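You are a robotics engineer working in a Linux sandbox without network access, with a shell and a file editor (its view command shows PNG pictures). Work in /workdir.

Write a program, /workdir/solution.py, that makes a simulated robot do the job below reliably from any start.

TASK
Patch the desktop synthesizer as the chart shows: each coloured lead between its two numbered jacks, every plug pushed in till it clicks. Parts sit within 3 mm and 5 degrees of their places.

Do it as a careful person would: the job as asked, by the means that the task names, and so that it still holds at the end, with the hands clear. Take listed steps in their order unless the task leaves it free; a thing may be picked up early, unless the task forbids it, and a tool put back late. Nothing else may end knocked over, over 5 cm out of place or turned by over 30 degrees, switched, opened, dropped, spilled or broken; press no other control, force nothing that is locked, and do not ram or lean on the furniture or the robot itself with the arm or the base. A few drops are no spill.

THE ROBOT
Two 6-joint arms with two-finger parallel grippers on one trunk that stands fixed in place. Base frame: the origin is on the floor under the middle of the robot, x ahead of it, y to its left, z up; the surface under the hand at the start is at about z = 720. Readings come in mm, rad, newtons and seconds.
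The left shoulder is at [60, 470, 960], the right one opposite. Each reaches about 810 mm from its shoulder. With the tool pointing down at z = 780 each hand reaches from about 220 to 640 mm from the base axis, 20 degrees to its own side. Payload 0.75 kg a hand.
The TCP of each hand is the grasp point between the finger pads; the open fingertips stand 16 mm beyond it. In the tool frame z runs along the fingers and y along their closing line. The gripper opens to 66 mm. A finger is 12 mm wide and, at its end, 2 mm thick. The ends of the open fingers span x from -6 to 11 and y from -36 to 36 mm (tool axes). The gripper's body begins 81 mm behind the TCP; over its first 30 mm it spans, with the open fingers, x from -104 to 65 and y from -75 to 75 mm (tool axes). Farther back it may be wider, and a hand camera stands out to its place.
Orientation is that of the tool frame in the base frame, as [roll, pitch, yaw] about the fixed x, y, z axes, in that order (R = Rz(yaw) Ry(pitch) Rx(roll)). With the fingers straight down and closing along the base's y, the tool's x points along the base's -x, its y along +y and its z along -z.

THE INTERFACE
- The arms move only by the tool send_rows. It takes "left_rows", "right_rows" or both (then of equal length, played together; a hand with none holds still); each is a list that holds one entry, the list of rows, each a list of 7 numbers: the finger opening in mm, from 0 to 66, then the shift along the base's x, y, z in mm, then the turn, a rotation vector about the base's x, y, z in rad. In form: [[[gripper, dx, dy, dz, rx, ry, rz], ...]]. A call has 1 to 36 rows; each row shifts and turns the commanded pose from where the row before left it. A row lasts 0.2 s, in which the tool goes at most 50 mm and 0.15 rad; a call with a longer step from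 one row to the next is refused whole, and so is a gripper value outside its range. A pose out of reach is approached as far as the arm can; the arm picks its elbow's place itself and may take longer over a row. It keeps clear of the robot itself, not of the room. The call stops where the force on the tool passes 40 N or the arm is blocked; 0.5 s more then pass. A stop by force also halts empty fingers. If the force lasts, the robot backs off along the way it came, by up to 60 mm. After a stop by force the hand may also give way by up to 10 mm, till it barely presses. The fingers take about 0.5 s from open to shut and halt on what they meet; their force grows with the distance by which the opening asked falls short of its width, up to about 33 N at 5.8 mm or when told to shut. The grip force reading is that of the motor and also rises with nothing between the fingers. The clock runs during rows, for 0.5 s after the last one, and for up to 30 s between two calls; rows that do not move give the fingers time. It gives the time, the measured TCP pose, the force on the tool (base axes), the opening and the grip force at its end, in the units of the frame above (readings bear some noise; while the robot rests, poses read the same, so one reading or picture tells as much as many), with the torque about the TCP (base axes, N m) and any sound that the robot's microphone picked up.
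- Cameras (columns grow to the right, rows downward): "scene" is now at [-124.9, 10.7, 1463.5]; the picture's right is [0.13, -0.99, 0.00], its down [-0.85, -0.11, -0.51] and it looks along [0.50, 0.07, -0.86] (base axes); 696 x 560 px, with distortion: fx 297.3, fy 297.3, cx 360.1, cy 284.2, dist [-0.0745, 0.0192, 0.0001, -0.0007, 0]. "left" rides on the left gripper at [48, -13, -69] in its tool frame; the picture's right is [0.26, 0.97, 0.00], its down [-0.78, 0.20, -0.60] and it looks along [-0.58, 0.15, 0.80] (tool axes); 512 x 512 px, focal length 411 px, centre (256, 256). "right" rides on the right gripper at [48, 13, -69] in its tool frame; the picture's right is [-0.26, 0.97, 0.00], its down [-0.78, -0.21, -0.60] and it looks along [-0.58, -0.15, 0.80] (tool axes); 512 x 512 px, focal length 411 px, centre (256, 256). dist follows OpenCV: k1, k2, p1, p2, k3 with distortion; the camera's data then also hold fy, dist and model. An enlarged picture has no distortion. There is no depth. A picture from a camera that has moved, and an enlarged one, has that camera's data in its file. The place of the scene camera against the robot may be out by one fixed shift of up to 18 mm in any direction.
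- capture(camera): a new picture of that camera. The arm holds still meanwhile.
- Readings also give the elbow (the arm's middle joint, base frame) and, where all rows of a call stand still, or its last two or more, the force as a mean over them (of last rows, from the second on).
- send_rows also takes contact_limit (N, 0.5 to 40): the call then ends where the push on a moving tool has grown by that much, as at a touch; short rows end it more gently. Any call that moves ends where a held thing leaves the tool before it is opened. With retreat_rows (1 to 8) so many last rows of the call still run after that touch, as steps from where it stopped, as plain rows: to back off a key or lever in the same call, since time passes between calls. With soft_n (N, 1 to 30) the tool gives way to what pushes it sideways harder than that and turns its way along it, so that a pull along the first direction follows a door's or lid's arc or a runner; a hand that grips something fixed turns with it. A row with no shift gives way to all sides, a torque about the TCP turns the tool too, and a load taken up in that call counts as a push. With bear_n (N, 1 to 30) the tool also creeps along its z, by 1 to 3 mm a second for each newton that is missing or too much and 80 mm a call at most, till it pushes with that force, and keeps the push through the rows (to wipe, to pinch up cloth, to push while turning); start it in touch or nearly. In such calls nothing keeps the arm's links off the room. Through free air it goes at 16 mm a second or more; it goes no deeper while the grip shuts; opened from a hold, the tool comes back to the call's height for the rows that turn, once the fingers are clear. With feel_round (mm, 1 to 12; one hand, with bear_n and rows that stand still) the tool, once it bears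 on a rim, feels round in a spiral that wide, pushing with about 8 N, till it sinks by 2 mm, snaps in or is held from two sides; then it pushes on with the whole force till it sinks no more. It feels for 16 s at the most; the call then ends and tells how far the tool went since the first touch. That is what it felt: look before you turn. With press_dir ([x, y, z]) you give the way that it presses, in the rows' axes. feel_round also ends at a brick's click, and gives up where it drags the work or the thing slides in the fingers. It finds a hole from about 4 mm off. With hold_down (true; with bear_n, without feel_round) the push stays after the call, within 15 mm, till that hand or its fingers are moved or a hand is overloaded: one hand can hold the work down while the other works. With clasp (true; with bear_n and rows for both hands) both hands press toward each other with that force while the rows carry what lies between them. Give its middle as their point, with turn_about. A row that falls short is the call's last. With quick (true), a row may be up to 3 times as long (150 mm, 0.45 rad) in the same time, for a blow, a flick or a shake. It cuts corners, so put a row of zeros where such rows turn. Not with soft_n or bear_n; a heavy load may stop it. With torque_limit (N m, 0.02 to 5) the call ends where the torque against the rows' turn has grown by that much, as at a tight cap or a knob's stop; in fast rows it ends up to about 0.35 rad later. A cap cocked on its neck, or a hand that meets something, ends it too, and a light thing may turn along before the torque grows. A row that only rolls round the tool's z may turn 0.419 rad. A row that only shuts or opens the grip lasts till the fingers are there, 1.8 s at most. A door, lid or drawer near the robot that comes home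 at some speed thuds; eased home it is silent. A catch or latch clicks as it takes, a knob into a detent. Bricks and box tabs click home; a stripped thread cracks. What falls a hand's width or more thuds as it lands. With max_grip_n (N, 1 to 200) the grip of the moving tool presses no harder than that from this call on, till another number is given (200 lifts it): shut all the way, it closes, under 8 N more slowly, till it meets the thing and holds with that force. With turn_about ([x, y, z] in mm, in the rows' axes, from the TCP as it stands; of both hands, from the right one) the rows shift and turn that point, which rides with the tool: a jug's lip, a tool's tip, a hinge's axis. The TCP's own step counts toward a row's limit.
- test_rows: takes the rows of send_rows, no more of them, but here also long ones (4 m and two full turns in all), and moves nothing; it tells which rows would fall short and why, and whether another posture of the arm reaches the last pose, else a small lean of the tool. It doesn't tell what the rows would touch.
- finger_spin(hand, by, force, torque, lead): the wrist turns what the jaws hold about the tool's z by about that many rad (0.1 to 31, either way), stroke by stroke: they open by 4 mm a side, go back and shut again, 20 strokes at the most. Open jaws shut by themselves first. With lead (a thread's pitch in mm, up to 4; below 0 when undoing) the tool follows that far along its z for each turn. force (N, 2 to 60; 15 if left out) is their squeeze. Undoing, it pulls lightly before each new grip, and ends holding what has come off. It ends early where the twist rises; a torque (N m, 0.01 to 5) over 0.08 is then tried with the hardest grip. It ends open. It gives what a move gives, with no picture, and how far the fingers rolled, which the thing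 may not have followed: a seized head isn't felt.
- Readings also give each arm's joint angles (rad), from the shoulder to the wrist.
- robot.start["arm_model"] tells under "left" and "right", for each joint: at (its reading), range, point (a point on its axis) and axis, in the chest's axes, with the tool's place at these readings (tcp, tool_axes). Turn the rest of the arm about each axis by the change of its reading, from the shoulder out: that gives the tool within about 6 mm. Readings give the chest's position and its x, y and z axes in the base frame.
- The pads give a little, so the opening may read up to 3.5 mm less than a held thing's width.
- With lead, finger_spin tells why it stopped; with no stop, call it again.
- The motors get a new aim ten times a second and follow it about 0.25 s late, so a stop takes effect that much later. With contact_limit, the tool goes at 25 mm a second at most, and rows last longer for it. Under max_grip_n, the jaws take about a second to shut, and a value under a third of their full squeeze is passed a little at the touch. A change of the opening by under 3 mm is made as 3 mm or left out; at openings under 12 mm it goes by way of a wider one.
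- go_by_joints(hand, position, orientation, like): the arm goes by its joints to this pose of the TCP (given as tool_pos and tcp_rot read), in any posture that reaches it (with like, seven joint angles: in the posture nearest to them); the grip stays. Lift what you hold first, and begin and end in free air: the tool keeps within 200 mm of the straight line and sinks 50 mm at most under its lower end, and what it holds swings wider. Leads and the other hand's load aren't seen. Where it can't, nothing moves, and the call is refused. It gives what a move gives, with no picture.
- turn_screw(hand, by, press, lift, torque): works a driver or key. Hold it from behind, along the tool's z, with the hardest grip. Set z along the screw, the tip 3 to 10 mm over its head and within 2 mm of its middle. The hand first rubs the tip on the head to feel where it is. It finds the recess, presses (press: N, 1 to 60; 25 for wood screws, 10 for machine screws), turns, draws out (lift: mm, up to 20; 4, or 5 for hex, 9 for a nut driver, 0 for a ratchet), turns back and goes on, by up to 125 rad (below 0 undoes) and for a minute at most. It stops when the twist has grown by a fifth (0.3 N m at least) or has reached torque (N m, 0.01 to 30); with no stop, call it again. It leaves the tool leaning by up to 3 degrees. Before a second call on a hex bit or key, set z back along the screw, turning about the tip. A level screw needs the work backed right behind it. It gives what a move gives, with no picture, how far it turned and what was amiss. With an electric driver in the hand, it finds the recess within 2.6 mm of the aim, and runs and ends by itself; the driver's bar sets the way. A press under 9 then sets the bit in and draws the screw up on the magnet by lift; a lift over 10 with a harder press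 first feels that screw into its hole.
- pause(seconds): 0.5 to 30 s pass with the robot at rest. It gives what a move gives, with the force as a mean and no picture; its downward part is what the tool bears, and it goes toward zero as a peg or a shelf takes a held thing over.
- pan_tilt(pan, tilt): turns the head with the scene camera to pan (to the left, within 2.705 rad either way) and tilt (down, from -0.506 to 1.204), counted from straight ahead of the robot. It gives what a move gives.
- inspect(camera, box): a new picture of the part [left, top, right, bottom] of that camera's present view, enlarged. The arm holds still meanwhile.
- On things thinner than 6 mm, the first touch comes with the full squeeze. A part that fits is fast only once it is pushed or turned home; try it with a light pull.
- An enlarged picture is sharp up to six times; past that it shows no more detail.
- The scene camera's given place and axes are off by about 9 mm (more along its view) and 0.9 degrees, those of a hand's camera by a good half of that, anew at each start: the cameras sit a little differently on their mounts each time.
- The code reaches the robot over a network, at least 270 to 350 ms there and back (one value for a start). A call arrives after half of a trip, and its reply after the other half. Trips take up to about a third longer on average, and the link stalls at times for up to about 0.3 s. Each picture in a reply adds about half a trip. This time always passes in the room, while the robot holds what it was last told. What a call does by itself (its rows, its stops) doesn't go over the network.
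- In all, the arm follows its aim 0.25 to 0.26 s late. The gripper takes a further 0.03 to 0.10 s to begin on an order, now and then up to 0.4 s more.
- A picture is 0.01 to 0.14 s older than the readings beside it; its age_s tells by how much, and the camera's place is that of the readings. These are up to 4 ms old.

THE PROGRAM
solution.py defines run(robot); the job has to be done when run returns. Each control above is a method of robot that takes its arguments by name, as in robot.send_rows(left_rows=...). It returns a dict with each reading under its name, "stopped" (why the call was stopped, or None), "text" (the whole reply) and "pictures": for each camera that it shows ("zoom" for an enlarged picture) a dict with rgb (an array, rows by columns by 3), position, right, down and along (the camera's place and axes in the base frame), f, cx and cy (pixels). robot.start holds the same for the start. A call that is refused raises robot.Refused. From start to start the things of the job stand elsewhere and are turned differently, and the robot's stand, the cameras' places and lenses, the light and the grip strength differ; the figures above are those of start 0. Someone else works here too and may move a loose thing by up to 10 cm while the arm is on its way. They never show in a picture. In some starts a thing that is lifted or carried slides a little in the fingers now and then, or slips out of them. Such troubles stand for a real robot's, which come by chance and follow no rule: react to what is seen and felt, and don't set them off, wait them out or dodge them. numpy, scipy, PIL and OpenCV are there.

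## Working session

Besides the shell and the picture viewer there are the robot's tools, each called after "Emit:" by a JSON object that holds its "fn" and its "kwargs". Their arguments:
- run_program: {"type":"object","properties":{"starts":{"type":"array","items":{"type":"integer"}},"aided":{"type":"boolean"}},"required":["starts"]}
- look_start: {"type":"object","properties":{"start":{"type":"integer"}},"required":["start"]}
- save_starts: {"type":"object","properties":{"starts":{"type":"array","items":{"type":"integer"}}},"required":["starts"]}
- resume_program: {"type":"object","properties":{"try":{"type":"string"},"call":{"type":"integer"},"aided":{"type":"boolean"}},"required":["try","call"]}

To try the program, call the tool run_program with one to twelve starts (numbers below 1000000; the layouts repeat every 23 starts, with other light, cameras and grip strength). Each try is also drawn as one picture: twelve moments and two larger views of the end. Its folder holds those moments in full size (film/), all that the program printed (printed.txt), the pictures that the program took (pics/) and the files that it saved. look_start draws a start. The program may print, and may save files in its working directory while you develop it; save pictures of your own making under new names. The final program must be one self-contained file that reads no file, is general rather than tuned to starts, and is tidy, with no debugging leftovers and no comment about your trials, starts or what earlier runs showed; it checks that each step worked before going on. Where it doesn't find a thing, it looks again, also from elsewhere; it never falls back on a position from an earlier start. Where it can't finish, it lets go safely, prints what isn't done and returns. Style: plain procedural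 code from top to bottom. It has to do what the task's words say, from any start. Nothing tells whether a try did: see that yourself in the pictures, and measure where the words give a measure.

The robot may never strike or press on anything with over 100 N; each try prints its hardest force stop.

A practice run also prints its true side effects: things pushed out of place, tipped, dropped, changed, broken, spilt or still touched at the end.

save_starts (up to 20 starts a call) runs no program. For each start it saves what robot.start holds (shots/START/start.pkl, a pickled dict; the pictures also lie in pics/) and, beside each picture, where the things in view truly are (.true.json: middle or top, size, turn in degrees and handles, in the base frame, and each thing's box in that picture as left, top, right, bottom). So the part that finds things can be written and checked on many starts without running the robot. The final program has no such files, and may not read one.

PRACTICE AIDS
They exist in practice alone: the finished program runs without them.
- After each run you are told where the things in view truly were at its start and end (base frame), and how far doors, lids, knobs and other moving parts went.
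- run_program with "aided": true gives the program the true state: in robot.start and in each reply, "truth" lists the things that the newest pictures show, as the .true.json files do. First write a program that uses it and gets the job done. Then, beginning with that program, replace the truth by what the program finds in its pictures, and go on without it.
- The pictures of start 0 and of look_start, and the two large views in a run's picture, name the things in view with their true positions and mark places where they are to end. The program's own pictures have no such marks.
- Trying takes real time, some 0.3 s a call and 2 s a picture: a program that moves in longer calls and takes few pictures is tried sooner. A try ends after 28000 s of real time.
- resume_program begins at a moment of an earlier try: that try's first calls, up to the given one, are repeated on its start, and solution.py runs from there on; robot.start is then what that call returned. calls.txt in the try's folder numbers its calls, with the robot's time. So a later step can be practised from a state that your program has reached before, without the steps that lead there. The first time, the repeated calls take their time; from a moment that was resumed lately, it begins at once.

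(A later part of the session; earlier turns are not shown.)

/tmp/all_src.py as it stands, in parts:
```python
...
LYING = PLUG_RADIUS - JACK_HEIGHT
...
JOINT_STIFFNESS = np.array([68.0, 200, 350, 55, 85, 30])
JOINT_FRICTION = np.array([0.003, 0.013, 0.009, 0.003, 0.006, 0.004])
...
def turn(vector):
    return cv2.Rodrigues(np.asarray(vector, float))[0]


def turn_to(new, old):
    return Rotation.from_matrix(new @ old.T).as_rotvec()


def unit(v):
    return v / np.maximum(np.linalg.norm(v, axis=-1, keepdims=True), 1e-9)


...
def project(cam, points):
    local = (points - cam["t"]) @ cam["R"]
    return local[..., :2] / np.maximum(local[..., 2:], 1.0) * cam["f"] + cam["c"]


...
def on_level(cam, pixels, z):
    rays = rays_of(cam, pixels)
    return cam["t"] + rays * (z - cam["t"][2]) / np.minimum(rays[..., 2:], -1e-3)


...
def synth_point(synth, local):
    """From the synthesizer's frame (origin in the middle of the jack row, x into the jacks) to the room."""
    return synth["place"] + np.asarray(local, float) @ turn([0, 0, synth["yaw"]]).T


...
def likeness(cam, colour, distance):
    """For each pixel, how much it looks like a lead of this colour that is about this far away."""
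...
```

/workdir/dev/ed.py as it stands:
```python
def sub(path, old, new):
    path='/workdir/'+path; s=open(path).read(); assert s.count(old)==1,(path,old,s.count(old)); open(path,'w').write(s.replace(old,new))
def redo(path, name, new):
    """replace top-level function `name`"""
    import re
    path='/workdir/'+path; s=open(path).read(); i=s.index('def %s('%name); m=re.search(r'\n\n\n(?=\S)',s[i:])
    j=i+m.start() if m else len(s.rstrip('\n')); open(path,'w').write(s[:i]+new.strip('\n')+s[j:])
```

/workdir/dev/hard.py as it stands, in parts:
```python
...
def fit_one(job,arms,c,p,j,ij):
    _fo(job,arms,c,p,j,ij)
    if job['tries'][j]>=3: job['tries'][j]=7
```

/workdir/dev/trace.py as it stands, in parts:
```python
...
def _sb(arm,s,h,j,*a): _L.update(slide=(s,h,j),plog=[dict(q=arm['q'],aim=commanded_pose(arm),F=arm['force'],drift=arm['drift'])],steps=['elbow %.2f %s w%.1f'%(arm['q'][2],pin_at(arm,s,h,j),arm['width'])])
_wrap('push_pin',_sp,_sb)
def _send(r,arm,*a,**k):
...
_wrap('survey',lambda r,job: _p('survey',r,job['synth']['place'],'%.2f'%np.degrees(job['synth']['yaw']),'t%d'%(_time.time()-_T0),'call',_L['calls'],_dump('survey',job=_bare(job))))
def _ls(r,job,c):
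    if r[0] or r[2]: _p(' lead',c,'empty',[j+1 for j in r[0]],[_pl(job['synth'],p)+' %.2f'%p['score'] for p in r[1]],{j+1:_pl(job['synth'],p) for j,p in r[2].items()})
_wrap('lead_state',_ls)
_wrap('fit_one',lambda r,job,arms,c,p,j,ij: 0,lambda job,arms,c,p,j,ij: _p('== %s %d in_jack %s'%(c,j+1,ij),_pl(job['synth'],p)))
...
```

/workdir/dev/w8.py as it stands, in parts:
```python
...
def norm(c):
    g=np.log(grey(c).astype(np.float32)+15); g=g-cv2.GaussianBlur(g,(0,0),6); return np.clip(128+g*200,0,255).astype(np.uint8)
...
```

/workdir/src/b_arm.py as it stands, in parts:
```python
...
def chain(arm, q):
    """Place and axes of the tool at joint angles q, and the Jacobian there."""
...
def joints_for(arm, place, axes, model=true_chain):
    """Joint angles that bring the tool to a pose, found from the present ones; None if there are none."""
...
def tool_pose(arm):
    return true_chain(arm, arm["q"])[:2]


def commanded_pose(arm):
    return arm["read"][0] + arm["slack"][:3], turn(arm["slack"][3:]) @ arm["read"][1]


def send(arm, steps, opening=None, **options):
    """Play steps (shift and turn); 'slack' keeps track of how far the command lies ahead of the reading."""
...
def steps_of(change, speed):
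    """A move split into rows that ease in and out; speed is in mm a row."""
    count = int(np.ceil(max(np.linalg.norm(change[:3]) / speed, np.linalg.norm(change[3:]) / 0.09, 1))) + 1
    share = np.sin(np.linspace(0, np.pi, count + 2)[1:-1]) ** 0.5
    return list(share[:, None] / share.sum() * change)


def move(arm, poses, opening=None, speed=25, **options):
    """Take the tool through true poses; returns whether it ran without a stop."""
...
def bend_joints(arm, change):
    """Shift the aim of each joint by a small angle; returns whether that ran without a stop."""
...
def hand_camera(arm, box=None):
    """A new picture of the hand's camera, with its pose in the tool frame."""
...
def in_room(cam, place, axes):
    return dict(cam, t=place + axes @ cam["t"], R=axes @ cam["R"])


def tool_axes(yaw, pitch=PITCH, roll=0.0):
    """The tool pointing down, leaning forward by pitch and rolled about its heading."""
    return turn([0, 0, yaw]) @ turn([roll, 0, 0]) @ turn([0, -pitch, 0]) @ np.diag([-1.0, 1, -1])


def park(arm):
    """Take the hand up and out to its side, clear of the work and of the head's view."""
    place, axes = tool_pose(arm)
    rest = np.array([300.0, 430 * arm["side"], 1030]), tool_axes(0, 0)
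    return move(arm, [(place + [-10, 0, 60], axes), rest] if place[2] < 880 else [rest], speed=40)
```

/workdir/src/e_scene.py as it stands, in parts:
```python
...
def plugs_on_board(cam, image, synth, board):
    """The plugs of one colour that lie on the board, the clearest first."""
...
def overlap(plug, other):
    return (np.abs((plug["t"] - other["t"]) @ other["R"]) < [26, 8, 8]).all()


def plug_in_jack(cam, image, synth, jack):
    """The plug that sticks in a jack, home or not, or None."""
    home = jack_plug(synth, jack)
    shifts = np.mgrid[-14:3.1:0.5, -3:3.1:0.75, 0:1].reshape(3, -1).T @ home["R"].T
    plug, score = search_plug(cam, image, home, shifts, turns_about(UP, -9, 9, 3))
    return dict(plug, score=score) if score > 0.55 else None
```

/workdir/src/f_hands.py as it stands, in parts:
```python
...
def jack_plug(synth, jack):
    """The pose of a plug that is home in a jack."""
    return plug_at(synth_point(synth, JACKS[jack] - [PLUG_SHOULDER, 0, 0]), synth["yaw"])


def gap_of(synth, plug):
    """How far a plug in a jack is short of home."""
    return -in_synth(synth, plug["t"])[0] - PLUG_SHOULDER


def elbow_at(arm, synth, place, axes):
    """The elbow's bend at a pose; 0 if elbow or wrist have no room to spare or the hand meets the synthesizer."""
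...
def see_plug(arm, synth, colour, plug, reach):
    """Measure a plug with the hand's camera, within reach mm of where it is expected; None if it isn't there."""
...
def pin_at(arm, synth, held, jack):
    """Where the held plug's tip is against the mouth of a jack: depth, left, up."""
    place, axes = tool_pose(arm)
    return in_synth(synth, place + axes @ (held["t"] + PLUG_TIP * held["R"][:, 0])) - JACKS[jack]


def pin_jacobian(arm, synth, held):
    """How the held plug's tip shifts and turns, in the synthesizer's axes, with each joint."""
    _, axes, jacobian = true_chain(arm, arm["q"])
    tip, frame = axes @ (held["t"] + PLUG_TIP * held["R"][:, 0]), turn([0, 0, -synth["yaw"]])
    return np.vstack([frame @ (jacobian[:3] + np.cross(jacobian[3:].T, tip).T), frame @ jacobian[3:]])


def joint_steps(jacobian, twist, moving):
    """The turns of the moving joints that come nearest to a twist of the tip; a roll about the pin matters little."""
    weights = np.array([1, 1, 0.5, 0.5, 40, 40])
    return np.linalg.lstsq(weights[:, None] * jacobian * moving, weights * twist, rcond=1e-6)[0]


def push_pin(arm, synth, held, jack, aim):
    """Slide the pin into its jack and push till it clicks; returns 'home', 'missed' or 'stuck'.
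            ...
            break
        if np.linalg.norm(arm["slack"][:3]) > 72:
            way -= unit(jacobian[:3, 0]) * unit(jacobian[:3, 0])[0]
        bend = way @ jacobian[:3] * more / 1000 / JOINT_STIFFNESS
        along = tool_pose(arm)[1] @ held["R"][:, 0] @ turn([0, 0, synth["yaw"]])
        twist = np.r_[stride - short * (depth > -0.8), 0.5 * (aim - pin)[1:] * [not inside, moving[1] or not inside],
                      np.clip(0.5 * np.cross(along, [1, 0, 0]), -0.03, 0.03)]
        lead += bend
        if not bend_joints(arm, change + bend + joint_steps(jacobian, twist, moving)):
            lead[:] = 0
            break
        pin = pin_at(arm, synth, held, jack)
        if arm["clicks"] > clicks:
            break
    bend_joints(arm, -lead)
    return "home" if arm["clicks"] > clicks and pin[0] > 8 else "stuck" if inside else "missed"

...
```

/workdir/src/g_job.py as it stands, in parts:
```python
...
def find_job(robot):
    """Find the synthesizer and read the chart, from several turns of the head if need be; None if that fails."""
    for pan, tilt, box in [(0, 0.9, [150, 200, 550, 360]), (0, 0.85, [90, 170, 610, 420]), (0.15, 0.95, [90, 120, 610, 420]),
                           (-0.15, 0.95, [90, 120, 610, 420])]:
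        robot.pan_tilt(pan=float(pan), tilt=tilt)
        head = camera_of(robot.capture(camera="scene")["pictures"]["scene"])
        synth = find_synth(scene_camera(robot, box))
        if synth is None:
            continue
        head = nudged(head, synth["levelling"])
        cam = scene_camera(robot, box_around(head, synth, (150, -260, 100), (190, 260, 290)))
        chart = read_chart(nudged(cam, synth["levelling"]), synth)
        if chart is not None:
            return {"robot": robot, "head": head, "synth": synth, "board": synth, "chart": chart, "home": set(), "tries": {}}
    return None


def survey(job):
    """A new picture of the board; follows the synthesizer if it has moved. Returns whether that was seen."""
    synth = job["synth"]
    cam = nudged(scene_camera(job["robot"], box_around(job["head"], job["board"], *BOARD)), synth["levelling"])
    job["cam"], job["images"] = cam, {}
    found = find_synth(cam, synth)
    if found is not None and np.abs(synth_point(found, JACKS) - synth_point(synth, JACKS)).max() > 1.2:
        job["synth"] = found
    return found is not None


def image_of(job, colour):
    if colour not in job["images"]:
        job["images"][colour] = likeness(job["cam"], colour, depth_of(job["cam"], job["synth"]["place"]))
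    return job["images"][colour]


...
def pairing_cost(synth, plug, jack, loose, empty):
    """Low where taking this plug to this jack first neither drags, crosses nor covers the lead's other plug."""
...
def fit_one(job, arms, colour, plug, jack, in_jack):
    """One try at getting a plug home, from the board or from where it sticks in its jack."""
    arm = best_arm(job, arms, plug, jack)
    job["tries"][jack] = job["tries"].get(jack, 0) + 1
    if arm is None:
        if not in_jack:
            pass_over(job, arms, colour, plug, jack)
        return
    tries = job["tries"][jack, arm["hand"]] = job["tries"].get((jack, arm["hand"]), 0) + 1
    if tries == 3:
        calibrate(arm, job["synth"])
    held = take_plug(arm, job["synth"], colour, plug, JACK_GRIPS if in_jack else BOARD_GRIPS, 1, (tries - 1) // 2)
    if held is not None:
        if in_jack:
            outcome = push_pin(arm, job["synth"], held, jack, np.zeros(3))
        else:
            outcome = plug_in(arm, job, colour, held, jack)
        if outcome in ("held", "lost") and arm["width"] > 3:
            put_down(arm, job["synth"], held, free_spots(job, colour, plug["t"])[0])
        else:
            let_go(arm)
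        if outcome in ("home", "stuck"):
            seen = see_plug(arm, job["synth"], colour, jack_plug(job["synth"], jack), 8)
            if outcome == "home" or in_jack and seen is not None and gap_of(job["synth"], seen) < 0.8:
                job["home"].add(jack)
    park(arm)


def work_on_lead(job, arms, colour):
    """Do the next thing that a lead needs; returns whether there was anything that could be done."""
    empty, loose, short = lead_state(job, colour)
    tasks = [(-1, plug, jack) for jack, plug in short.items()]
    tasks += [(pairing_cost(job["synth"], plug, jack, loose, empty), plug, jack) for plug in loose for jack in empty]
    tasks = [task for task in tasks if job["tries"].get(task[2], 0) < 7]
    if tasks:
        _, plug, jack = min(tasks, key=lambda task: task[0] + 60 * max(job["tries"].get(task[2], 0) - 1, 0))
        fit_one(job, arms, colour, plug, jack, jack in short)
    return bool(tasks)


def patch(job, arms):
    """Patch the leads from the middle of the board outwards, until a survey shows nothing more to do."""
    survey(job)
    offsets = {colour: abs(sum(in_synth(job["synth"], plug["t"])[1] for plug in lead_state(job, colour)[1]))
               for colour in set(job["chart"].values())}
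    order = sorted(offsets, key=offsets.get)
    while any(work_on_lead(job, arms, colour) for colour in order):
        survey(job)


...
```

```bash
cd /workdir && cat src/e_scene.py dev/sum.py dev/w12.py dev/w13.py dev/show.py; python3 dev/w12.py 033 | cut -c1-220 | tail -70
```

```text
# ---------------------------------------------------------------- the scene camera

def scene_camera(robot, box):
    """One sharp picture of a box of the head's view, joined from enlarged tiles."""
    left, top, right, bottom = np.clip(box, 0, [695, 559, 696, 560])
    columns = np.linspace(left, right, int((right - left) // 205) + 2)
    rows = np.linspace(top, bottom, int((bottom - top) // 165) + 2)
    tiles = [camera_of(robot.inspect(camera="scene", box=[max(int(a) - 4, 0), max(int(c) - 4, 0), min(int(b) + 4, 696),
                                                          min(int(d) + 4, 560)])["pictures"]["zoom"])
             for a, b in zip(columns, columns[1:]) for c, d in zip(rows, rows[1:])]
    f = tiles[0]["f"]
    low = np.min([-tile["c"] * f / tile["f"] for tile in tiles], 0)
    high = np.max([(tile["rgb"].shape[1::-1] - tile["c"]) * f / tile["f"] for tile in tiles], 0)
    rgb = np.zeros((*(high - low).astype(int)[::-1], 3), np.uint8)
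    for tile in tiles:
        zoom = f / tile["f"]
        warp = np.c_[np.eye(2) * zoom, -low - zoom * tile["c"]]
        cv2.warpAffine(tile["rgb"], warp, rgb.shape[1::-1], rgb, cv2.INTER_LINEAR, cv2.BORDER_TRANSPARENT)
    return dict(tiles[0], c=-low, rgb=rgb)


def box_around(head, synth, low, high):
    """The box of the head's view that shows a block given by two corners in the synthesizer's frame."""
    corners = [[x, y, z] for x in (low[0], high[0]) for y in (low[1], high[1]) for z in (low[2], high[2])]
    pixels = project(head, synth_point(synth, corners))
    return np.r_[pixels.min(0), pixels.max(0)]


def place_row(cam, first, second, index, count):
    """The synthesizer's pose if two pixels show the discs at this index and count jacks further right."""
    ends = on_level(cam, np.array([first, second]), cam["t"][2] - 1) - cam["t"]
    ends = cam["t"] + ends * 28.0 * count / np.linalg.norm(ends[0] - ends[1])
    yaw = np.arctan2(ends[1, 0] - ends[0, 0], ends[0, 1] - ends[1, 1])
    return {"place": ends[0] - turn([0, 0, yaw]) @ MARKS[16 + index], "yaw": yaw}


def find_synth(cam, known=None):
    """Find the row of discs and rings. The first time, this also gives the turn that levels the head's camera."""
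    ovals, light, best = find_ovals(cam["rgb"]), smooth(cam).min(2), (0, None, None, None)
    spots = on_level(cam, ovals[:, :2], TABLE_LEVEL + 80)
    discs = np.abs(ovals[:, 2] * depth_of(cam, spots) / cam["f"] / MARK_SIZES[-1] - 1) < 0.2
    counts = np.linalg.norm(spots[:, None] - spots, axis=2) / 28.0
    pairs = discs[:, None] & discs & (spots[:, None, 1] > spots[:, 1]) & (np.abs(counts - 5) < 0.4)
    for i, j in zip(*np.nonzero(pairs)):
        for index in range(11):
            synth = place_row(cam, ovals[i, :2], ovals[j, :2], index, 5)
            marks = synth_point(synth, MARKS)
            scale = cam["f"] / depth_of(cam, marks)
            apart = np.linalg.norm(ovals[:, None, :2] - project(cam, marks), axis=2) / scale
            apart[np.abs(ovals[:, 2, None] / (MARK_SIZES * scale) - 1) > 0.3] = np.inf
            seen = apart.min(0) < 3.5
            rims = sample(light, project(cam, synth_point(synth, MARKS[16:] + [[[0, 8, 0]], [[0, -8, 0]]]))).min(0)
            score = seen.sum() + np.sum(rims > 0.6 * np.median(rims))
            if known is not None:
                score -= 1.5 * (np.linalg.norm(synth["place"] - known["place"]) > 12)
            if score > best[0] and seen.sum() >= 9:
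                best = (score, synth, seen, ovals[apart.argmin(0)[seen], :2])
    score, synth, seen, pixels = best
    if score < (36 if known is None else 22):
        return None
    start = known or dict(synth, levelling=np.zeros(6))
    sizes = np.array([300, 300, 300, 1, 0.02, 0.003] if known is None else [300, 300, 1e-6, 1, 1e-9, 1e-9])

    def guess(scaled):
        change = scaled * sizes
        return {"place": start["place"] + change[:3], "yaw": start["yaw"] + change[3]}, np.r_[0, 0, 0, change[4:], 0]

    def misses(scaled):
        synth, levelling = guess(scaled)
        return np.r_[(project(nudged(cam, levelling), synth_point(synth, MARKS[seen])) - pixels).ravel() / 0.4, scaled]

    first = np.r_[(synth["place"] - start["place"]) * [1, 1, 0], synth["yaw"] - start["yaw"], 0, 0] / sizes
    synth, levelling = guess(least_squares(misses, least_squares(misses, first).x, loss="soft_l1").x)
    return dict(synth, levelling=start["levelling"] + levelling)


def read_chart(cam, synth):
    """The colour that the chart wants in each jack, from the arcs that leave the dots of its dark bar; or None."""
    grid = np.mgrid[150:151, 280:-280:-0.5, 300:60:-0.5][:, 0].T
    flat = sample(cam["rgb"], project(cam, synth_point(synth, grid)))
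    grey = cv2.GaussianBlur(flat.max(2), (0, 0), 1)
    paper = np.percentile(flat.min(2), 90)
    dark = cv2.morphologyEx((grey < 0.6 * paper).astype(np.uint8), cv2.MORPH_OPEN, np.ones((3, 3), np.uint8))
    for contour in cv2.findContours(dark, cv2.RETR_LIST, cv2.CHAIN_APPROX_NONE)[0]:
        if not 400 < cv2.boundingRect(contour)[2] < 900:
            continue
        bar = cv2.drawContours(np.zeros_like(dark), [contour], 0, 1, -1)
        bar = cv2.morphologyEx(bar, cv2.MORPH_OPEN, np.ones((15, 15), np.uint8))
        rows, columns = np.nonzero(bar)
        if len(rows) < 10000:
            continue
        (x, y), size, angle = cv2.minAreaRect(np.c_[columns, rows].astype(np.float32))
        length, height, angle = max(size), min(size), np.radians((angle + 45) % 90 - 45)
        if not 7 < length / height < 16:
            continue
        axes, pitch = turn([0, 0, angle])[:2, :2], length / 16.35
        slide, stretch, bulge = np.mgrid[-0.3:0.31:0.05, 0.97:1.031:0.01, -0.6:0.61:0.05].reshape(3, -1, 1)
        even = np.arange(16) - 7.5
        spacings = (stretch * even + slide + bulge * (1 - (even / 7.5) ** 2)) * pitch
        spots = np.dstack([spacings, np.full(spacings.shape, 0.27 * height)]) @ axes.T + (x, y)
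        spacing = spacings[np.log1p(sample(cv2.GaussianBlur(grey, (0, 0), 2.5), spots).astype(float)).sum((1, 2)).argmax()]
        near = np.mgrid[-0.14:0.141:0.02, -0.04:0.041:0.04].reshape(2, -1).T * pitch
        for below in (0.4, 0.34, 0.46):
            arcs = np.c_[spacing, np.full(16, below * height)][:, None] + near
            chart = colours_of_dots(sample(flat, arcs @ axes.T + (x, y)), paper)
            if sorted(chart.values()) == sorted(2 * list(HUES)):
                return chart
    return None


def colours_of_dots(samples, paper):
    """Name the colour in each row of samples; a row that is dark all along has no lead."""
    chart = {}
    for jack, row in enumerate(samples):
        bright = np.median(row[np.argsort(row.max(1))[-8:]], 0).astype(np.float32)
        hue, saturation, value = cv2.cvtColor(bright[None, None], cv2.COLOR_RGB2HSV)[0, 0]
        if saturation > 0.3 and value > 0.4 * paper:
            chart.update({jack: name for name, span in HUES.items() if span and (hue - span[0]) % 360 < span[1] - span[0]})
        elif value > 0.75 * paper:
            chart[jack] = "white"
    return chart


def board_grid(board):
    """Points 2 mm apart over the board, at the height of a lying plug's middle."""
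    x, y = np.mgrid[-220:110:2, -430:431:2]
    return synth_point(board, np.dstack([x, y, np.full(x.shape, LYING)]))


def beside_synth(synth, points, margin):
    local = in_synth(synth, points)
    return (local[..., 0] < -margin) | (np.abs(local[..., 1]) > CASE[1, 1] + margin)


def plugs_on_board(cam, image, synth, board):
    """The plugs of one colour that lie on the board, the clearest first."""
    grid = board_grid(board)
    flat = sample(image, project(cam, grid))[..., 0]
    wide = cv2.dilate(cv2.morphologyEx(cv2.blur(flat, (3, 3)), cv2.MORPH_OPEN, np.ones((5, 25))), np.ones((5, 5)))
    thick = (cv2.blur(flat, (5, 5)) - np.maximum(cv2.blur(flat, (17, 17)), wide)) * beside_synth(synth, grid, 6)
    found = []
    for _ in range(16):
        spot = grid[np.unravel_index(thick.argmax(), thick.shape)]
        if thick.max() < 0.35:
            break
        plug, score = search_plug(cam, image, plug_at(spot, 0), grid_of([1, 0, 0], [0, 1, 0], 13.5, 1.5),
                                  turns_about(UP, -180, 175, 5))
        for centre in (spot, plug["t"]):
            thick[np.linalg.norm(grid - centre, axis=2) < 11] = 0
        if score > 0.6 and beside_synth(synth, plug["t"], 5):
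            found.append(dict(plug, score=score))
    found.sort(key=lambda plug: -plug["score"])
    return [plug for k, plug in enumerate(found) if not any(overlap(plug, other) for other in found[:k])]


def overlap(plug, other):
    return (np.abs((plug["t"] - other["t"]) @ other["R"]) < [26, 8, 8]).all()


def plug_in_jack(cam, image, synth, jack):
    """The plug that sticks in a jack, home or not, or None."""
    home = jack_plug(synth, jack)
    shifts = np.mgrid[-14:3.1:0.5, -3:3.1:0.75, 0:1].reshape(3, -1).T @ home["R"].T
    plug, score = search_plug(cam, image, home, shifts, turns_about(UP, -9, 9, 3))
    return dict(plug, score=score) if score > 0.55 else None
import sys,re
for f in sys.argv[1:]:
    print('#####',f); line=''
    for l in open(f+'/trace.txt'):
        l=l.rstrip()
        if l.startswith('=='): print(line); line=re.sub(r'in_jack (False|True)',lambda m:'J' if m.group(1)=='True' else 'B',l[3:]).split('[')[0]
        elif l.startswith('  arm'): line+=l.split()[1][0].upper()+' '
        elif l.startswith('  slide'):
            w=l.split(); steps=l.split('|'); Fs=[int(x) for x in re.findall(r'F(\d+)',l)] or [0]
            line+='<%s e%s n%d f%d F%d %s> '%(w[2],w[4],len(steps)-1,max([int(x) for x in re.findall(r' f(\d+)',l)] or [0]),max(Fs),re.sub(r'\s+',' ',l.split('end')[-1].strip()))
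        elif 'None' in l and (l.startswith('  see') or l.startswith('  held')): line+='['+re.sub(r'\s+',' ',l.strip())[:8]+' NONE '+l.split()[-1]+'] '
        elif any(k in l for k in ('STOPPED','FAILED','PUT DOWN','HEARD')): line+=l.strip()[:12]+' '
        elif l.startswith('calibrate'): line+='CAL '+l.split()[2]+' '
        elif l.startswith('survey'): last=l
    print(line); print(last)
exec(open('/workdir/dev/w9.py').read().split("if __name__")[0])
R=[]
for f in sorted(sum([glob.glob('runs/%s*/*_push.pkl'%a) for a in sys.argv[1:] if a!='-q'],[])):
    d,out=rows_of(f); T=d['tune']; ins=[o for o in out[:-1] if o[1][0]>5 and o[3]]
    if not ins: print(f,'missed',d['result']); continue
    first=pin_at(dict(d['arm'],q=d['log'][0]['q']),d['synth'],d['held'],d['jack'])[0]<2
    def others(l): return {(t['name'],round(t['centre'][1]/14)):t['centre'][0] for t in l['truth'] if 'plug' in t['name'] and t['centre'][2]>770}
    tilt=np.array([o[3]['tilt']-90 for o in ins]); z=np.array([o[1][2] for o in ins]); y=np.array([o[1][1] for o in ins])*d['arm']['side']
    R.append(dict(V=T.get('V',0),size=T.get('size',0) if T.get('V')==3 else 0,f=max(o[0] for o in out[:-1]),home=d['result']=='home',tilt=np.abs(tilt[-3:]).mean(),first=first,start=f.split('/')[1],n=len(out),d=ins[-1][1][0],
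        s='%s %s%-2d %s e%.2f %-5s f%2.0f F%2.0f n%2d d%4.1f z %4.1f..%4.1f y %4.1f..%4.1f tilt %s'%(f[14:-9],d['arm']['hand'][0],d['jack']+1,'B' if first else 'J',d['arm']['q'][2],d['result'],max(o[0] for o in out[:-1]),max(np.linalg.norm(o[4]['F']) for o in out),len(out),ins[-1][1][0],z.min(),z.max(),y.min(),y.max(),''.join('%+d'%t if t else '.' for t in tilt[-10:]))))
for V in sorted({(r['V'],r['size']) for r in R}):
    S=[r for r in R if (r['V'],r['size'])==V]
    print('V',V,'n',len(S),'home %.2f f %.1f tilt %.2f steps %.1f'%tuple(np.mean([[r['home'],r['f'],r['tilt'],r['n']] for r in S],0)))
    if '-q' not in sys.argv:
        for r in S: print('   ',r['s'])
exec(open('/workdir/dev/w9.py').read().split("if __name__")[0])
f5=lambda v,f='%5.1f':' '.join(f%x for x in v)
for a in sys.argv[1:]:
    r,n=a.split(':'); d,out=rows_of(glob.glob('runs/%s/%03d_push.pkl'%(r.replace('_','_start'),int(n)))[0]); arm=d['arm']; q0=d['log'][0]['q']
    print(a,arm['hand'],d['jack']+1,q0,d['tune'].get('V'),'held',d['held']['t'])
    for fo,pin,al,t,l in out:
        qa=joints_for(arm,*l['aim'],model=chain)
        print('f%2.0f'%fo,f5(pin,'%4.1f'),'p%4.1f'%al[1],'| q',f5((l['q']-q0)*1000,'%3.0f'),'| lead',f5((qa-l['q'])*1000,'%3.0f'),'| F',f5(l['F'],'%3.0f'),'|',t and '%d %d/%d'%(t['centre'][0],t['yaw']+90,t['tilt']-90),l['heard'] or '')
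exec(open('/workdir/dev/lib.py').read())
# usage: show.py cols size run:n ...
ims=[]
for a in sys.argv[3:]:
    r,n=a.split(':')[:2]; f=glob.glob('runs/%s/%03d_*.pkl'%(r.replace('_','_start'),int(n)))[0]; d=ld(f)
    if 'job' in d:
        j=d['job']; im=bgr(j['cam']); y=float(a.split(':')[2]) if a.count(':')>1 else 0
        c=project(j['cam'],synth_point(j['synth'],[-70,y,-15])).astype(int); im=im[max(c[1]-170,0):c[1]+170,max(c[0]-170,0):c[0]+170].copy()
    else:
        cam=d['cam']; im=bgr(cam)
        if d.get('result') is not None:
            if 'held' not in d: cam=in_room(cam,*tool_pose(d['arm']))
            draw(im,plug_outline(cam,d['result'])[1],(0,255,0),14)
    im=cv2.resize(im,(512,512)); cv2.putText(im,os.path.basename(f)[:-4],(4,504),0,0.7,(0,255,255),2); ims.append(im)
mont(ims,cols=int(sys.argv[1]),size=int(sys.argv[2]))
V (1, 0) n 17 home 0.82 f 15.3 tilt 1.27 steps 14.9
    209/017 r13 B e1.95 home  f11 F13 n14 d14.1 z -0.7.. 0.8 y -0.6..-0.1 tilt .......-1-1-2
    209/049 l3  B e1.52 home  f19 F19 n17 d15.2 z -0.5.. 0.6 y -0.9..-0.6 tilt .-1.....-1-1-1
    209/081 r14 B e2.04 home  f15 F15 n14 d13.5 z -0.0.. 0.3 y -0.7..-0.3 tilt +1+1+1+1+1....-1
    209/121 r11 B e1.77 home  f22 F19 n18 d15.1 z -0.8.. 0.9 y -0.6.. 0.1 tilt ..-1-1.-1-1-1-1-1
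    214/033 r3  B e1.18 home  f19 F24 n15 d14.6 z -0.4.. 0.6 y -1.1..-0.5 tilt ...+1+1+1+1+1+1.
    214/057 r12 B e2.14 home  f20 F19 n16 d14.7 z -0.5.. 1.3 y -1.4..-1.1 tilt +1+1+1+1+1+1+1+1+1-1
    214/091 r16 B e2.33 stuck f 2 F12 n 9 d25.8 z  0.1.. 5.8 y  0.2.. 3.8 tilt -1-1-1-3-4
    214/129 r11 B e2.02 home  f17 F16 n16 d13.3 z -0.5.. 0.4 y -0.4.. 0.1 tilt .-1-2-2-2-2-2-2-2-2
    216/017 r13 B e1.63 home  f14 F16 n15 d14.6 z -0.5.. 0.6 y -0.7..-0.3 tilt +1+1+1.....-1-1
    216/049 l3  B e1.13 home  f15 F20 n15 d13.8 z -0.6.. 1.1 y -0.5..-0.2 tilt +1+1+1+1+1+1+1..-1
    216/077 l5  B e0.99 home  f18 F24 n16 d13.5 z -0.3.. 0.1 y -0.9..-0.1 tilt .-1-1-1-1-1-1-1-1-1
    216/115 r15 B e1.65 stuck f18 F19 n16 d19.0 z -0.5.. 1.5 y -1.3.. 0.7 tilt -2-2-2-2-2-3-3-3-3-4
    216/156 l2  B e1.22 home  f 7 F19 n12 d13.8 z -0.3.. 0.1 y -0.4..-0.2 tilt .......+1
    227/041 r12 B e1.37 home  f12 F19 n14 d14.9 z -0.4.. 0.5 y -0.5.. 0.5 tilt .+1+1+1+1+1+1+1+1.
    227/073 l9  B e1.04 stuck f24 F27 n19 d11.7 z  0.1.. 3.0 y -0.6.. 1.6 tilt -2-2-2-3-3-4-2-3-2-3
    227/103 r15 B e1.53 home  f12 F19 n13 d12.9 z -1.2.. 0.8 y -0.5.. 0.2 tilt -1-1-1-1-1-2-3
    227/119 l1  B e1.61 home  f12 F14 n15 d14.7 z -0.8.. 0.3 y -0.6.. 0.2 tilt .......-1.-1
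V (2, 0) n 16 home 0.88 f 14.0 tilt 0.92 steps 13.4
    209/033 r7  B e1.27 home  f13 F15 n13 d13.6 z -1.1.. 1.9 y -0.3.. 0.4 tilt +3+3+2+2+2+2..-1
    209/065 l5  B e1.25 home  f17 F20 n17 d15.5 z -0.4.. 0.9 y -1.1..-0.4 tilt -1-1-1-1-2-1-1...
    209/105 l2  B e1.63 home  f15 F14 n15 d13.3 z -0.4.. 0.4 y -0.8..-0.5 tilt ......-1-1-1-1
    214/025 r10 B e1.96 home  f 7 F12 n12 d13.8 z -0.0.. 0.4 y -0.2.. 0.2 tilt .-1-1-1....
    214/049 r7  B e1.69 home  f11 F16 n14 d14.8 z -0.2.. 0.7 y -0.6.. 0.1 tilt -1-1-1-1-1-1-1-1-1
    214/097 r16 J e2.27 home  f 4 F 8 n 5 d11.8 z -1.0..-0.8 y -0.1.. 0.1 tilt ....
    214/113 l2  B e1.12 home  f19 F23 n17 d16.8 z -0.3.. 2.0 y -0.6.. 0.3 tilt +2+2+3+3+3+3+3+1..
    216/041 r12 B e1.53 home  f18 F17 n18 d15.2 z -0.4.. 0.9 y -0.5.. 0.1 tilt -1-1-1-2-1-2-1-1-1-1
    216/057 r6  B e1.11 stuck f24 F19 n18 d 9.6 z -2.5.. 1.1 y -1.6.. 0.7 tilt -3-3-4-4-4-4-4-4-4-4
    216/097 r14 B e1.71 home  f15 F14 n17 d14.2 z -0.7.. 1.2 y -1.2..-0.8 tilt +1+1..-1-2-1-1-1-1
    216/121 r15 J e1.90 stuck f10 F14 n 6 d16.4 z -2.2.. 0.7 y -1.8.. 0.7 tilt -3-3-2-2-3
    216/140 r15 J e1.70 home  f13 F10 n 8 d14.5 z -1.4.. 1.1 y -0.3.. 0.1 tilt +1+1..-1-1-1
    227/017 r13 B e1.48 home  f12 F15 n14 d13.7 z -0.3.. 0.6 y -0.5.. 0.2 tilt -1-1-1-1-1.-1-1
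    227/065 l5  B e1.17 home  f17 F20 n16 d14.1 z -0.3.. 0.8 y -0.1.. 0.5 tilt +1+1+1......-1
    227/079 r9  J e1.19 home  f13 F19 n 8 d14.8 z -0.9.. 0.9 y -0.5.. 0.9 tilt +1+1+1+1+1.-1
    227/127 l2  B e1.52 home  f15 F20 n16 d13.5 z -0.3.. 0.7 y -0.3.. 0.4 tilt .......-1-1-1
V (3, 1.0) n 10 home 0.90 f 14.5 tilt 1.10 steps 14.8
    209/073 r9  B e1.50 home  f 8 F12 n12 d13.4 z  0.1.. 1.7 y -0.0.. 0.4 tilt +1-4-3-3-1.+2
    209/089 r16 B e2.17 home  f12 F14 n14 d12.9 z  0.6.. 1.5 y -1.2..-0.9 tilt +1+1+1+1+1+1+2+2+2+2
    214/017 r13 B e2.15 home  f15 F21 n17 d16.4 z -0.3.. 0.6 y  0.1.. 0.7 tilt .....-1-1-1-2-2
    214/083 r14 B e2.11 home  f17 F25 n18 d14.7 z -0.5.. 1.1 y -0.4.. 0.1 tilt -3-3-2-2-1-1-1.-1-1
    214/105 l1  B e1.25 home  f11 F16 n13 d14.6 z -0.1.. 0.2 y -0.3..-0.2 tilt ..-1.-1.-1-1
    216/025 r10 B e1.30 home  f14 F16 n14 d14.1 z -0.0.. 0.3 y -0.4..-0.1 tilt +1+1+1+1+1+1+1+1+1.
    216/063 l6  J e0.99 stuck f23 F23 n13 d11.5 z -1.3.. 1.1 y -1.0.. 0.2 tilt +2+3+3+3+3+2+1+1..
    216/129 r11 B e1.35 home  f22 F28 n20 d16.1 z -0.3.. 1.1 y -1.4..-0.7 tilt -4-4-3-3-3-3-3-2-2-2
    216/148 l1  B e1.30 home  f11 F18 n14 d14.4 z  0.5.. 1.0 y -0.1.. 0.3 tilt -1-2-2-2-1-1-1-1
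    227/025 r10 B e1.04 home  f11 F26 n13 d14.1 z  0.2.. 0.8 y  0.2.. 0.9 tilt .-1-1-1-1-1-1-1-1
V (3, 1.5) n 5 home 1.00 f 13.8 tilt 0.53 steps 14.8
    209/025 r10 B e1.63 home  f11 F15 n13 d14.6 z -0.2.. 0.1 y  0.1.. 0.3 tilt -1.-1......
    214/073 r9  B e1.85 home  f11 F14 n14 d14.2 z -0.3.. 0.2 y -0.5..-0.2 tilt -1-1-1.-1-1.-1-1
    216/089 r9  B e1.05 home  f18 F24 n18 d15.5 z -1.0.. 1.6 y -0.7..-0.0 tilt -2-3-3-1.-1..-1-1
    227/049 l3  B e1.37 home  f19 F18 n17 d14.8 z -0.0.. 1.2 y -0.2.. 0.4 tilt -1-1-1..+1+1+2+1+1
    227/095 r16 B e1.69 home  f10 F12 n12 d13.0 z -0.2.. 0.2 y -0.4..-0.1 tilt ........
V (4, 0) n 14 home 0.93 f 19.4 tilt 0.71 steps 16.4
    209/041 r12 B e1.83 home  f23 F30 n18 d13.6 z  0.0.. 0.3 y -0.0.. 0.4 tilt .........-1
    209/057 l6  B e1.02 home  f23 F34 n18 d14.8 z -0.4..-0.2 y -0.8..-0.1 tilt ..........
    209/097 l1  B e1.71 home  f16 F22 n14 d13.4 z -0.2..-0.0 y -1.1..-0.7 tilt ..........
    209/113 r15 B e1.98 home  f18 F27 n16 d12.8 z -0.4.. 0.3 y -0.3..-0.0 tilt .......-1-1-1
    214/041 r6  B e1.56 home  f20 F30 n16 d12.5 z -0.0.. 0.5 y -0.6.. 0.0 tilt ..........
    214/065 r5  B e1.42 home  f12 F24 n14 d14.4 z -0.2.. 0.3 y -0.5.. 0.0 tilt .........
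    214/121 r15 B e2.10 home  f19 F31 n17 d13.5 z  0.0.. 0.4 y -0.2.. 0.2 tilt -1-2-2-2-2-2-2-2-2-2
    216/033 r7  B e1.01 home  f24 F35 n20 d14.3 z -0.6.. 0.5 y -1.0..-0.4 tilt ..+1+1-1-1-2-2-2-1
    216/069 r6  J e1.01 stuck f24 F33 n13 d12.7 z -1.0..-0.3 y -1.4..-0.7 tilt +3+3+3+3+3+3+3+3+3+2
    216/106 r16 B e1.79 home  f19 F26 n17 d13.8 z -0.4.. 0.5 y -1.2..-0.8 tilt +1+1.......-2
    227/033 r7  B e1.08 home  f21 F35 n18 d14.3 z -0.1.. 0.3 y -0.3.. 0.4 tilt ..........
    227/057 l6  B e0.96 home  f20 F38 n17 d13.7 z -0.4..-0.0 y -0.3.. 0.4 tilt .........+1
    227/087 r14 B e1.53 home  f18 F29 n17 d14.2 z -0.3.. 0.2 y -0.3.. 0.1 tilt +1+1+1+1+1+1+1+1+1+1
    227/111 r11 B e1.18 home  f15 F27 n15 d13.9 z -0.5..-0.1 y  0.1.. 0.8 tilt .-1-1-1...-1..
```

```bash
cd /workdir && cp -r src src_bak_033 && cat dev/ed.py && cat > /tmp/e1.py <<'EOF'
exec(open('/workdir/dev/ed.py').read())
redo('src/b_arm.py','bend_joints','''def bend_joints(arm, change, swing=None):
    """Shift the aim of each joint by a small angle; returns whether that ran without a stop.

    With a swing, the aims rock about their goal, ever less, so that the joints' friction can't hold the hand askew.
    """
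    place, axes = commanded_pose(arm)
    q, steps = joints_for(arm, place, axes, model=chain), []
    if q is None:
        return False
    for rock in [0] if swing is None else np.outer([-1, 1, -0.8, 0.55, -0.3, 0], swing):
        goal, goal_axes, _ = chain(arm, q + change + rock)
        step = np.r_[goal - place, turn_to(goal_axes, axes)]
        steps += steps_of(step, 25) if swing is None else [step, np.zeros(6)]
        place, axes = goal, goal_axes
    return not send(arm, steps)["stopped"]
''')
redo('src/f_hands.py','joint_steps','''def joint_steps(jacobian, twist):
    """The turns of the joints that come nearest to a twist of the tip; a roll about the pin matters little."""
    weights = np.array([1, 1, 0.5, 0.5, 40, 40])
    return np.linalg.lstsq(weights[:, None] * jacobian, weights * twist, rcond=1e-6)[0]
''')
redo('src/f_hands.py','push_pin','''def push_pin(arm, synth, held, jack, aim, lift=0.0):
    """Slide the pin into its jack and push till it clicks; returns 'home', 'missed' or 'stuck'.

    The tip is steered to the aim until it is in; from then on the plug is kept level, lift mm above the jack's axis.
    Where the pin stalls, each joint's aim leads by just the bend that more force along the jack gives it, so that
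    the plug is pushed straight. The robot takes a long lead for a blocked arm, so the last of the force is given in
    the way that doesn't bend the soft first joint.
    """
    pin, clicks = pin_at(arm, synth, held, jack), arm["clicks"]
    depth, stride, force, inside, lead = pin[0], 0.0, 0.0, False, np.zeros(6)
    for _ in range(36):
        short, depth = stride - (pin[0] - depth), pin[0]
        jacobian, change, way = pin_jacobian(arm, synth, held), np.zeros(6), np.array([1.0, 0, 0])
        if not inside and depth > 2.8:
            inside, lift, change = True, lift + 0.4 * pin[2], -JOINT_FRICTION * arm["drift"]
        more = max(np.clip(3 * short / max(stride, 1), -2, 3 if force < 10 else 2), -force) if depth > -0.8 else 0.0
        force, stride = force + more, 2.2 if depth < 7 else 1.0
        if force > (26 if inside else 12 if depth > 1 else 7) or depth > 16.5:
            break
        if np.linalg.norm(arm["slack"][:3]) > 72:
            way -= unit(jacobian[:3, 0]) * unit(jacobian[:3, 0])[0]
        bend = way @ jacobian[:3] * more / 1000 / JOINT_STIFFNESS
        along = tool_pose(arm)[1] @ held["R"][:, 0] @ turn([0, 0, synth["yaw"]])
        twist = np.r_[stride - short * (depth > -0.8), 0.5 * (aim - pin)[1:], np.clip(0.5 * np.cross(along, [1, 0, 0]), -0.03, 0.03)]
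        swing = 1.5 * JOINT_FRICTION * np.sign(joint_steps(jacobian, np.eye(6)[0])) if inside else None
        if inside:
            jacobian[2] += 18 * jacobian[4]
            twist[1:3] = 0, np.clip(0.8 * (lift - pin[2] + 18 * along[2]), -1, 1)
        lead += bend
        if not bend_joints(arm, change + bend + joint_steps(jacobian, twist), swing):
            lead[:] = 0
            break
        pin = pin_at(arm, synth, held, jack)
        if arm["clicks"] > clicks:
            break
    bend_joints(arm, -lead)
    return "home" if arm["clicks"] > clicks and pin[0] > 8 else "stuck" if inside else "missed"
''')
sub('src/g_job.py','''return {"robot": robot, "head": head, "synth": synth, "board": synth, "chart": chart, "home": set(), "tries": {}}''',
'''return {"robot": robot, "head": head, "synth": synth, "board": synth, "chart": chart, "home": set(), "tries": {},
                    "crept": np.zeros(3)}''')
sub('src/g_job.py','''        job["synth"] = found
''','''        shift, job["synth"] = found["place"] - synth["place"], found
        job["crept"] += shift * (np.linalg.norm(shift) < 20)
''')
redo('src/g_job.py','lead_state','''def loose_plugs(job, cam, image, seated):
    """The plugs that a picture shows on the board, without those that only seem to be there: the seated ones."""
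    loose = plugs_on_board(cam, image, job["synth"], job["board"])
    for plug in filter(None, seated):
        behind = on_level(cam, project(cam, plug["t"]), job["synth"]["place"][2] + LYING)
        loose = [other for other in loose if np.linalg.norm(other["t"] - behind) > 14]
    return loose


def search_board(job, arms, colour, seated):
    """Look for the loose plugs of a lead with the hands' cameras, from several places over the board."""
    synth, found = job["synth"], []
    for arm in arms:
        for aside in (330, 210, 90):
            pose = synth_point(job["board"], [-170, aside * arm["side"], 150]), tool_axes(job["board"]["yaw"], 0)
            if elbow_at(arm, synth, *pose) and move(arm, [pose], 66, 35):
                cam = in_room(hand_camera(arm), *tool_pose(arm))
                found += loose_plugs(job, cam, likeness(cam, colour, 300), seated)
        park(arm)
    return distinct(found)


def lead_state(job, colour, arms=()):
    """What the newest survey shows of a lead: its empty jacks, its loose plugs, and its plugs that aren't home.

    If arms are given, their cameras search for plugs that the survey doesn't show.
    """
    cam, synth, image = job["cam"], job["synth"], image_of(job, colour)
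    seen = {jack: plug_in_jack(cam, image, synth, jack) for jack, wanted in job["chart"].items() if wanted == colour}
    empty = [jack for jack, plug in seen.items() if plug is None]
    loose = loose_plugs(job, cam, image, seen.values()) if empty else []
    if arms and not loose and set(empty) - job["home"]:
        loose = search_board(job, arms, colour, seen.values())
    for jack, plug in seen.items():
        if plug is None and len(loose) >= len(empty) or plug is not None and gap_of(synth, plug) > 3:
            job["home"].discard(jack)
    empty = [jack for jack in empty if jack not in job["home"]]
    return empty, loose[:len(empty)], {jack: plug for jack, plug in seen.items() if plug and jack not in job["home"]}
''')
sub('src/e_scene.py','''    found.sort(key=lambda plug: -plug["score"])
    return [plug for k, plug in enumerate(found) if not any(overlap(plug, other) for other in found[:k])]
''','''    return distinct(found)
''')
redo('src/e_scene.py','overlap','''def distinct(plugs):
    """The plugs, the clearest first, without those that overlap a clearer one."""
    plugs = sorted(plugs, key=lambda plug: -plug["score"])
    return [plug for k, plug in enumerate(plugs)
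            if not any((np.abs((plug["t"] - other["t"]) @ other["R"]) < [26, 8, 8]).all() for other in plugs[:k])]
''')
sub('src/g_job.py','''            outcome = push_pin(arm, job["synth"], held, jack, np.zeros(3))
''','''            outcome = push_pin(arm, job["synth"], held, jack, np.zeros(3), [-0.7, 0, 0, 0.7][tries % 4])
''')
sub('src/g_job.py','''        if outcome in ("home", "stuck"):
            seen = see_plug(arm, job["synth"], colour, jack_plug(job["synth"], jack), 8)
            if outcome == "home" or in_jack and seen is not None and gap_of(job["synth"], seen) < 0.8:
                job["home"].add(jack)
''','''        if outcome == "home":
            job["home"].add(jack)
''')
redo('src/g_job.py','work_on_lead','''def work_on_lead(job, arms, colour, search):
    """Do the next thing that a lead needs; returns whether there was anything that could be done."""
    empty, loose, short = lead_state(job, colour, arms if search else ())
    tasks = [(-1, plug, jack) for jack, plug in short.items() if np.linalg.norm(job["crept"]) < 36]
    tasks += [(pairing_cost(job["synth"], plug, jack, loose, empty), plug, jack) for plug in loose for jack in empty]
    tasks = [task for task in tasks if job["tries"].get(task[2], 0) < 9]
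    if tasks:
        _, plug, jack = min(tasks, key=lambda task: task[0] + 60 * max(job["tries"].get(task[2], 0) - 1, 0))
        fit_one(job, arms, colour, plug, jack, jack in short)
    return bool(tasks)
''')
sub('src/g_job.py','''    while any(work_on_lead(job, arms, colour) for colour in order):''','''    while any(work_on_lead(job, arms, colour, search) for search in (False, True) for colour in order):''')
sub('dev/trace.py','def _ls(r,job,c):','def _ls(r,job,c,*a):')
EOF
python3 /tmp/e1.py && dev/mk.sh trace && cat dev/w9.py dev/hard.py && grep -n "see 8" runs/033_start2*/trace.txt | head -20
```

```text
def sub(path, old, new):
    path='/workdir/'+path; s=open(path).read(); assert s.count(old)==1,(path,old,s.count(old)); open(path,'w').write(s.replace(old,new))
def redo(path, name, new):
    """replace top-level function `name`"""
    import re
    path='/workdir/'+path; s=open(path).read(); i=s.index('def %s('%name); m=re.search(r'\n\n\n(?=\S)',s[i:])
    j=i+m.start() if m else len(s.rstrip('\n')); open(path,'w').write(s[:i]+new.strip('\n')+s[j:])
exec(open('/workdir/dev/lib.py').read())
def rows_of(f):
    d=ld(f); arm=d['arm']; s=d['synth']; out=[]; goal=jack_plug(s,d['jack'])['t']
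    for l in d['log'][1:]:
        arm['q']=l['q']; pin=pin_at(arm,s,d['held'],d['jack']); a=tool_pose(arm)[1]@d['held']['R'][:,0]@turn([0,0,s['yaw']])
        T=l.get('truth') or []; T=T['things'] if isinstance(T,dict) else T
        T=[t for t in T if 'plug' in t['name'] and t['centre'][2]>770]
        t=min(T,key=lambda t:abs(t['centre'][1]-goal[1])) if T else None
        out.append((l.get('force') or 0,pin,np.degrees(a[1:]),t,l))
    return d,out
if __name__=='__main__':
  for f in sorted(sum([glob.glob('runs/%s*/*_push.pkl'%a) for a in sys.argv[1:]],[])):
    d,out=rows_of(f); print(f[5:],d['arm']['hand'],d['jack']+1,d['result'],'e%.2f'%d['arm']['q'][2])
    for fo,pin,a,t,l in out:
        if pin[0]>1: print('  f%3.0f %5.1f %4.1f %4.1f a %4.1f %4.1f |'%(fo,*pin,*a),t and (t['centre'],t['yaw'],t['tilt'],t.get('foot_top_z')),l['F'].round(),l.get('heard') or '')


_fj=find_job
def find_job(robot):
    job=_fj(robot); job['chart']={j:c for j,c in job['chart'].items() if c in ('green','red')}; return job
_fo=fit_one
def fit_one(job,arms,c,p,j,ij):
    _fo(job,arms,c,p,j,ij)
    if job['tries'][j]>=3: job['tries'][j]=7
runs/033_start209/trace.txt:33:  see 8 [ -13.9 -125.6    1.2] y-1 p-2 n4 d0.3 s0.90 f0.72 f0.79 #18
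runs/033_start209/trace.txt:44:  see 8 [-13.3 -41.7   1.1] y-1 p-2 n1 d0.0 s0.93 f0.57 f0.65 f0.68 f0.67 f0.45 f0.68 #26
runs/033_start209/trace.txt:55:  see 8 [-14.   42.9   1.8] y0 p0 n1 d0.0 s0.91 f0.49 f0.75 #34
runs/033_start209/trace.txt:66:  see 8 [-14.8 -97.5   2.3] y-1 p-2 n2 d0.5 s0.93 f0.81 f0.75 #42
runs/033_start209/trace.txt:77:  see 8 [-11.4 153.6   0.4] y0 p-1 n1 d0.0 s0.87 f0.61 f0.78 #50
runs/033_start209/trace.txt:88:  see 8 [-11.9  69.7   0.5] y0 p0 n0 d0.0 s0.99 f0.80 f0.79 #58
runs/033_start209/trace.txt:99:  see 8 [-12.   97.6   0.3] y1 p-1 n1 d0.0 s0.92 f0.66 f0.67 f0.69 f0.34 #66
runs/033_start209/trace.txt:110:  see 8 [-15.  -13.6   2.3] y0 p0 n0 d0.0 s1.00 f0.82 f0.80 #74
runs/033_start209/trace.txt:121:  see 8 [ -13.9 -153.6    1.7] y0 p-1 n1 d0.0 s0.89 f0.39 f0.77 #82
runs/033_start209/trace.txt:132:  see 8 [ -14.9 -209.8    1.4] y0 p3 n2 d1.6 s0.92 f0.67 f0.66 f0.57 f0.67 f0.71 f0.64 #90
runs/033_start209/trace.txt:143:  see 8 [-13.  209.2   0.5] y1 p0 n1 d0.0 s0.72 f0.80 f0.76 #98
runs/033_start209/trace.txt:154:  see 8 [-13.9 181.5   1.2] y1 p-1 n1 d0.0 s0.70 f0.38 f0.76 #106
runs/033_start209/trace.txt:165:  see 8 [ -14.  -181.6    1.3] y0 p0 n0 d0.0 s1.00 f0.75 f0.72 #114
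runs/033_start209/trace.txt:176:  see 8 [-13.3 -68.1   3.1] y0 p-4 n0 d0.0 s0.93 f0.74 f0.15 #122
runs/033_start214/trace.txt:33:  see 8 [ -13.  -125.8    0.7] y-1 p-3 n5 d2.5 s0.99 f0.63 f0.67 f0.67 f0.75 #18
runs/033_start214/trace.txt:44:  see 8 [-13.9 -41.8   0.7] y-1 p0 n3 d0.6 s0.96 f0.72 f0.81 #26
runs/033_start214/trace.txt:55:  see 8 [-13.6 154.6   0.8] y0 p0 n3 d0.8 s1.00 f0.74 f0.73 #34
runs/033_start214/trace.txt:66:  see 8 [-15.4  70.2   1.8] y0 p0 n4 d0.3 s1.00 f0.72 f0.73 #42
runs/033_start214/trace.txt:77:  see 8 [-13.3  42.3   0.6] y0 p-1 n3 d0.3 s0.97 f0.75 f0.79 #50
runs/033_start214/trace.txt:88:  see 8 [-13.8 -97.8   1.3] y0 p-1 n4 d1.9 s0.94 f0.74 f0.81 #58
```

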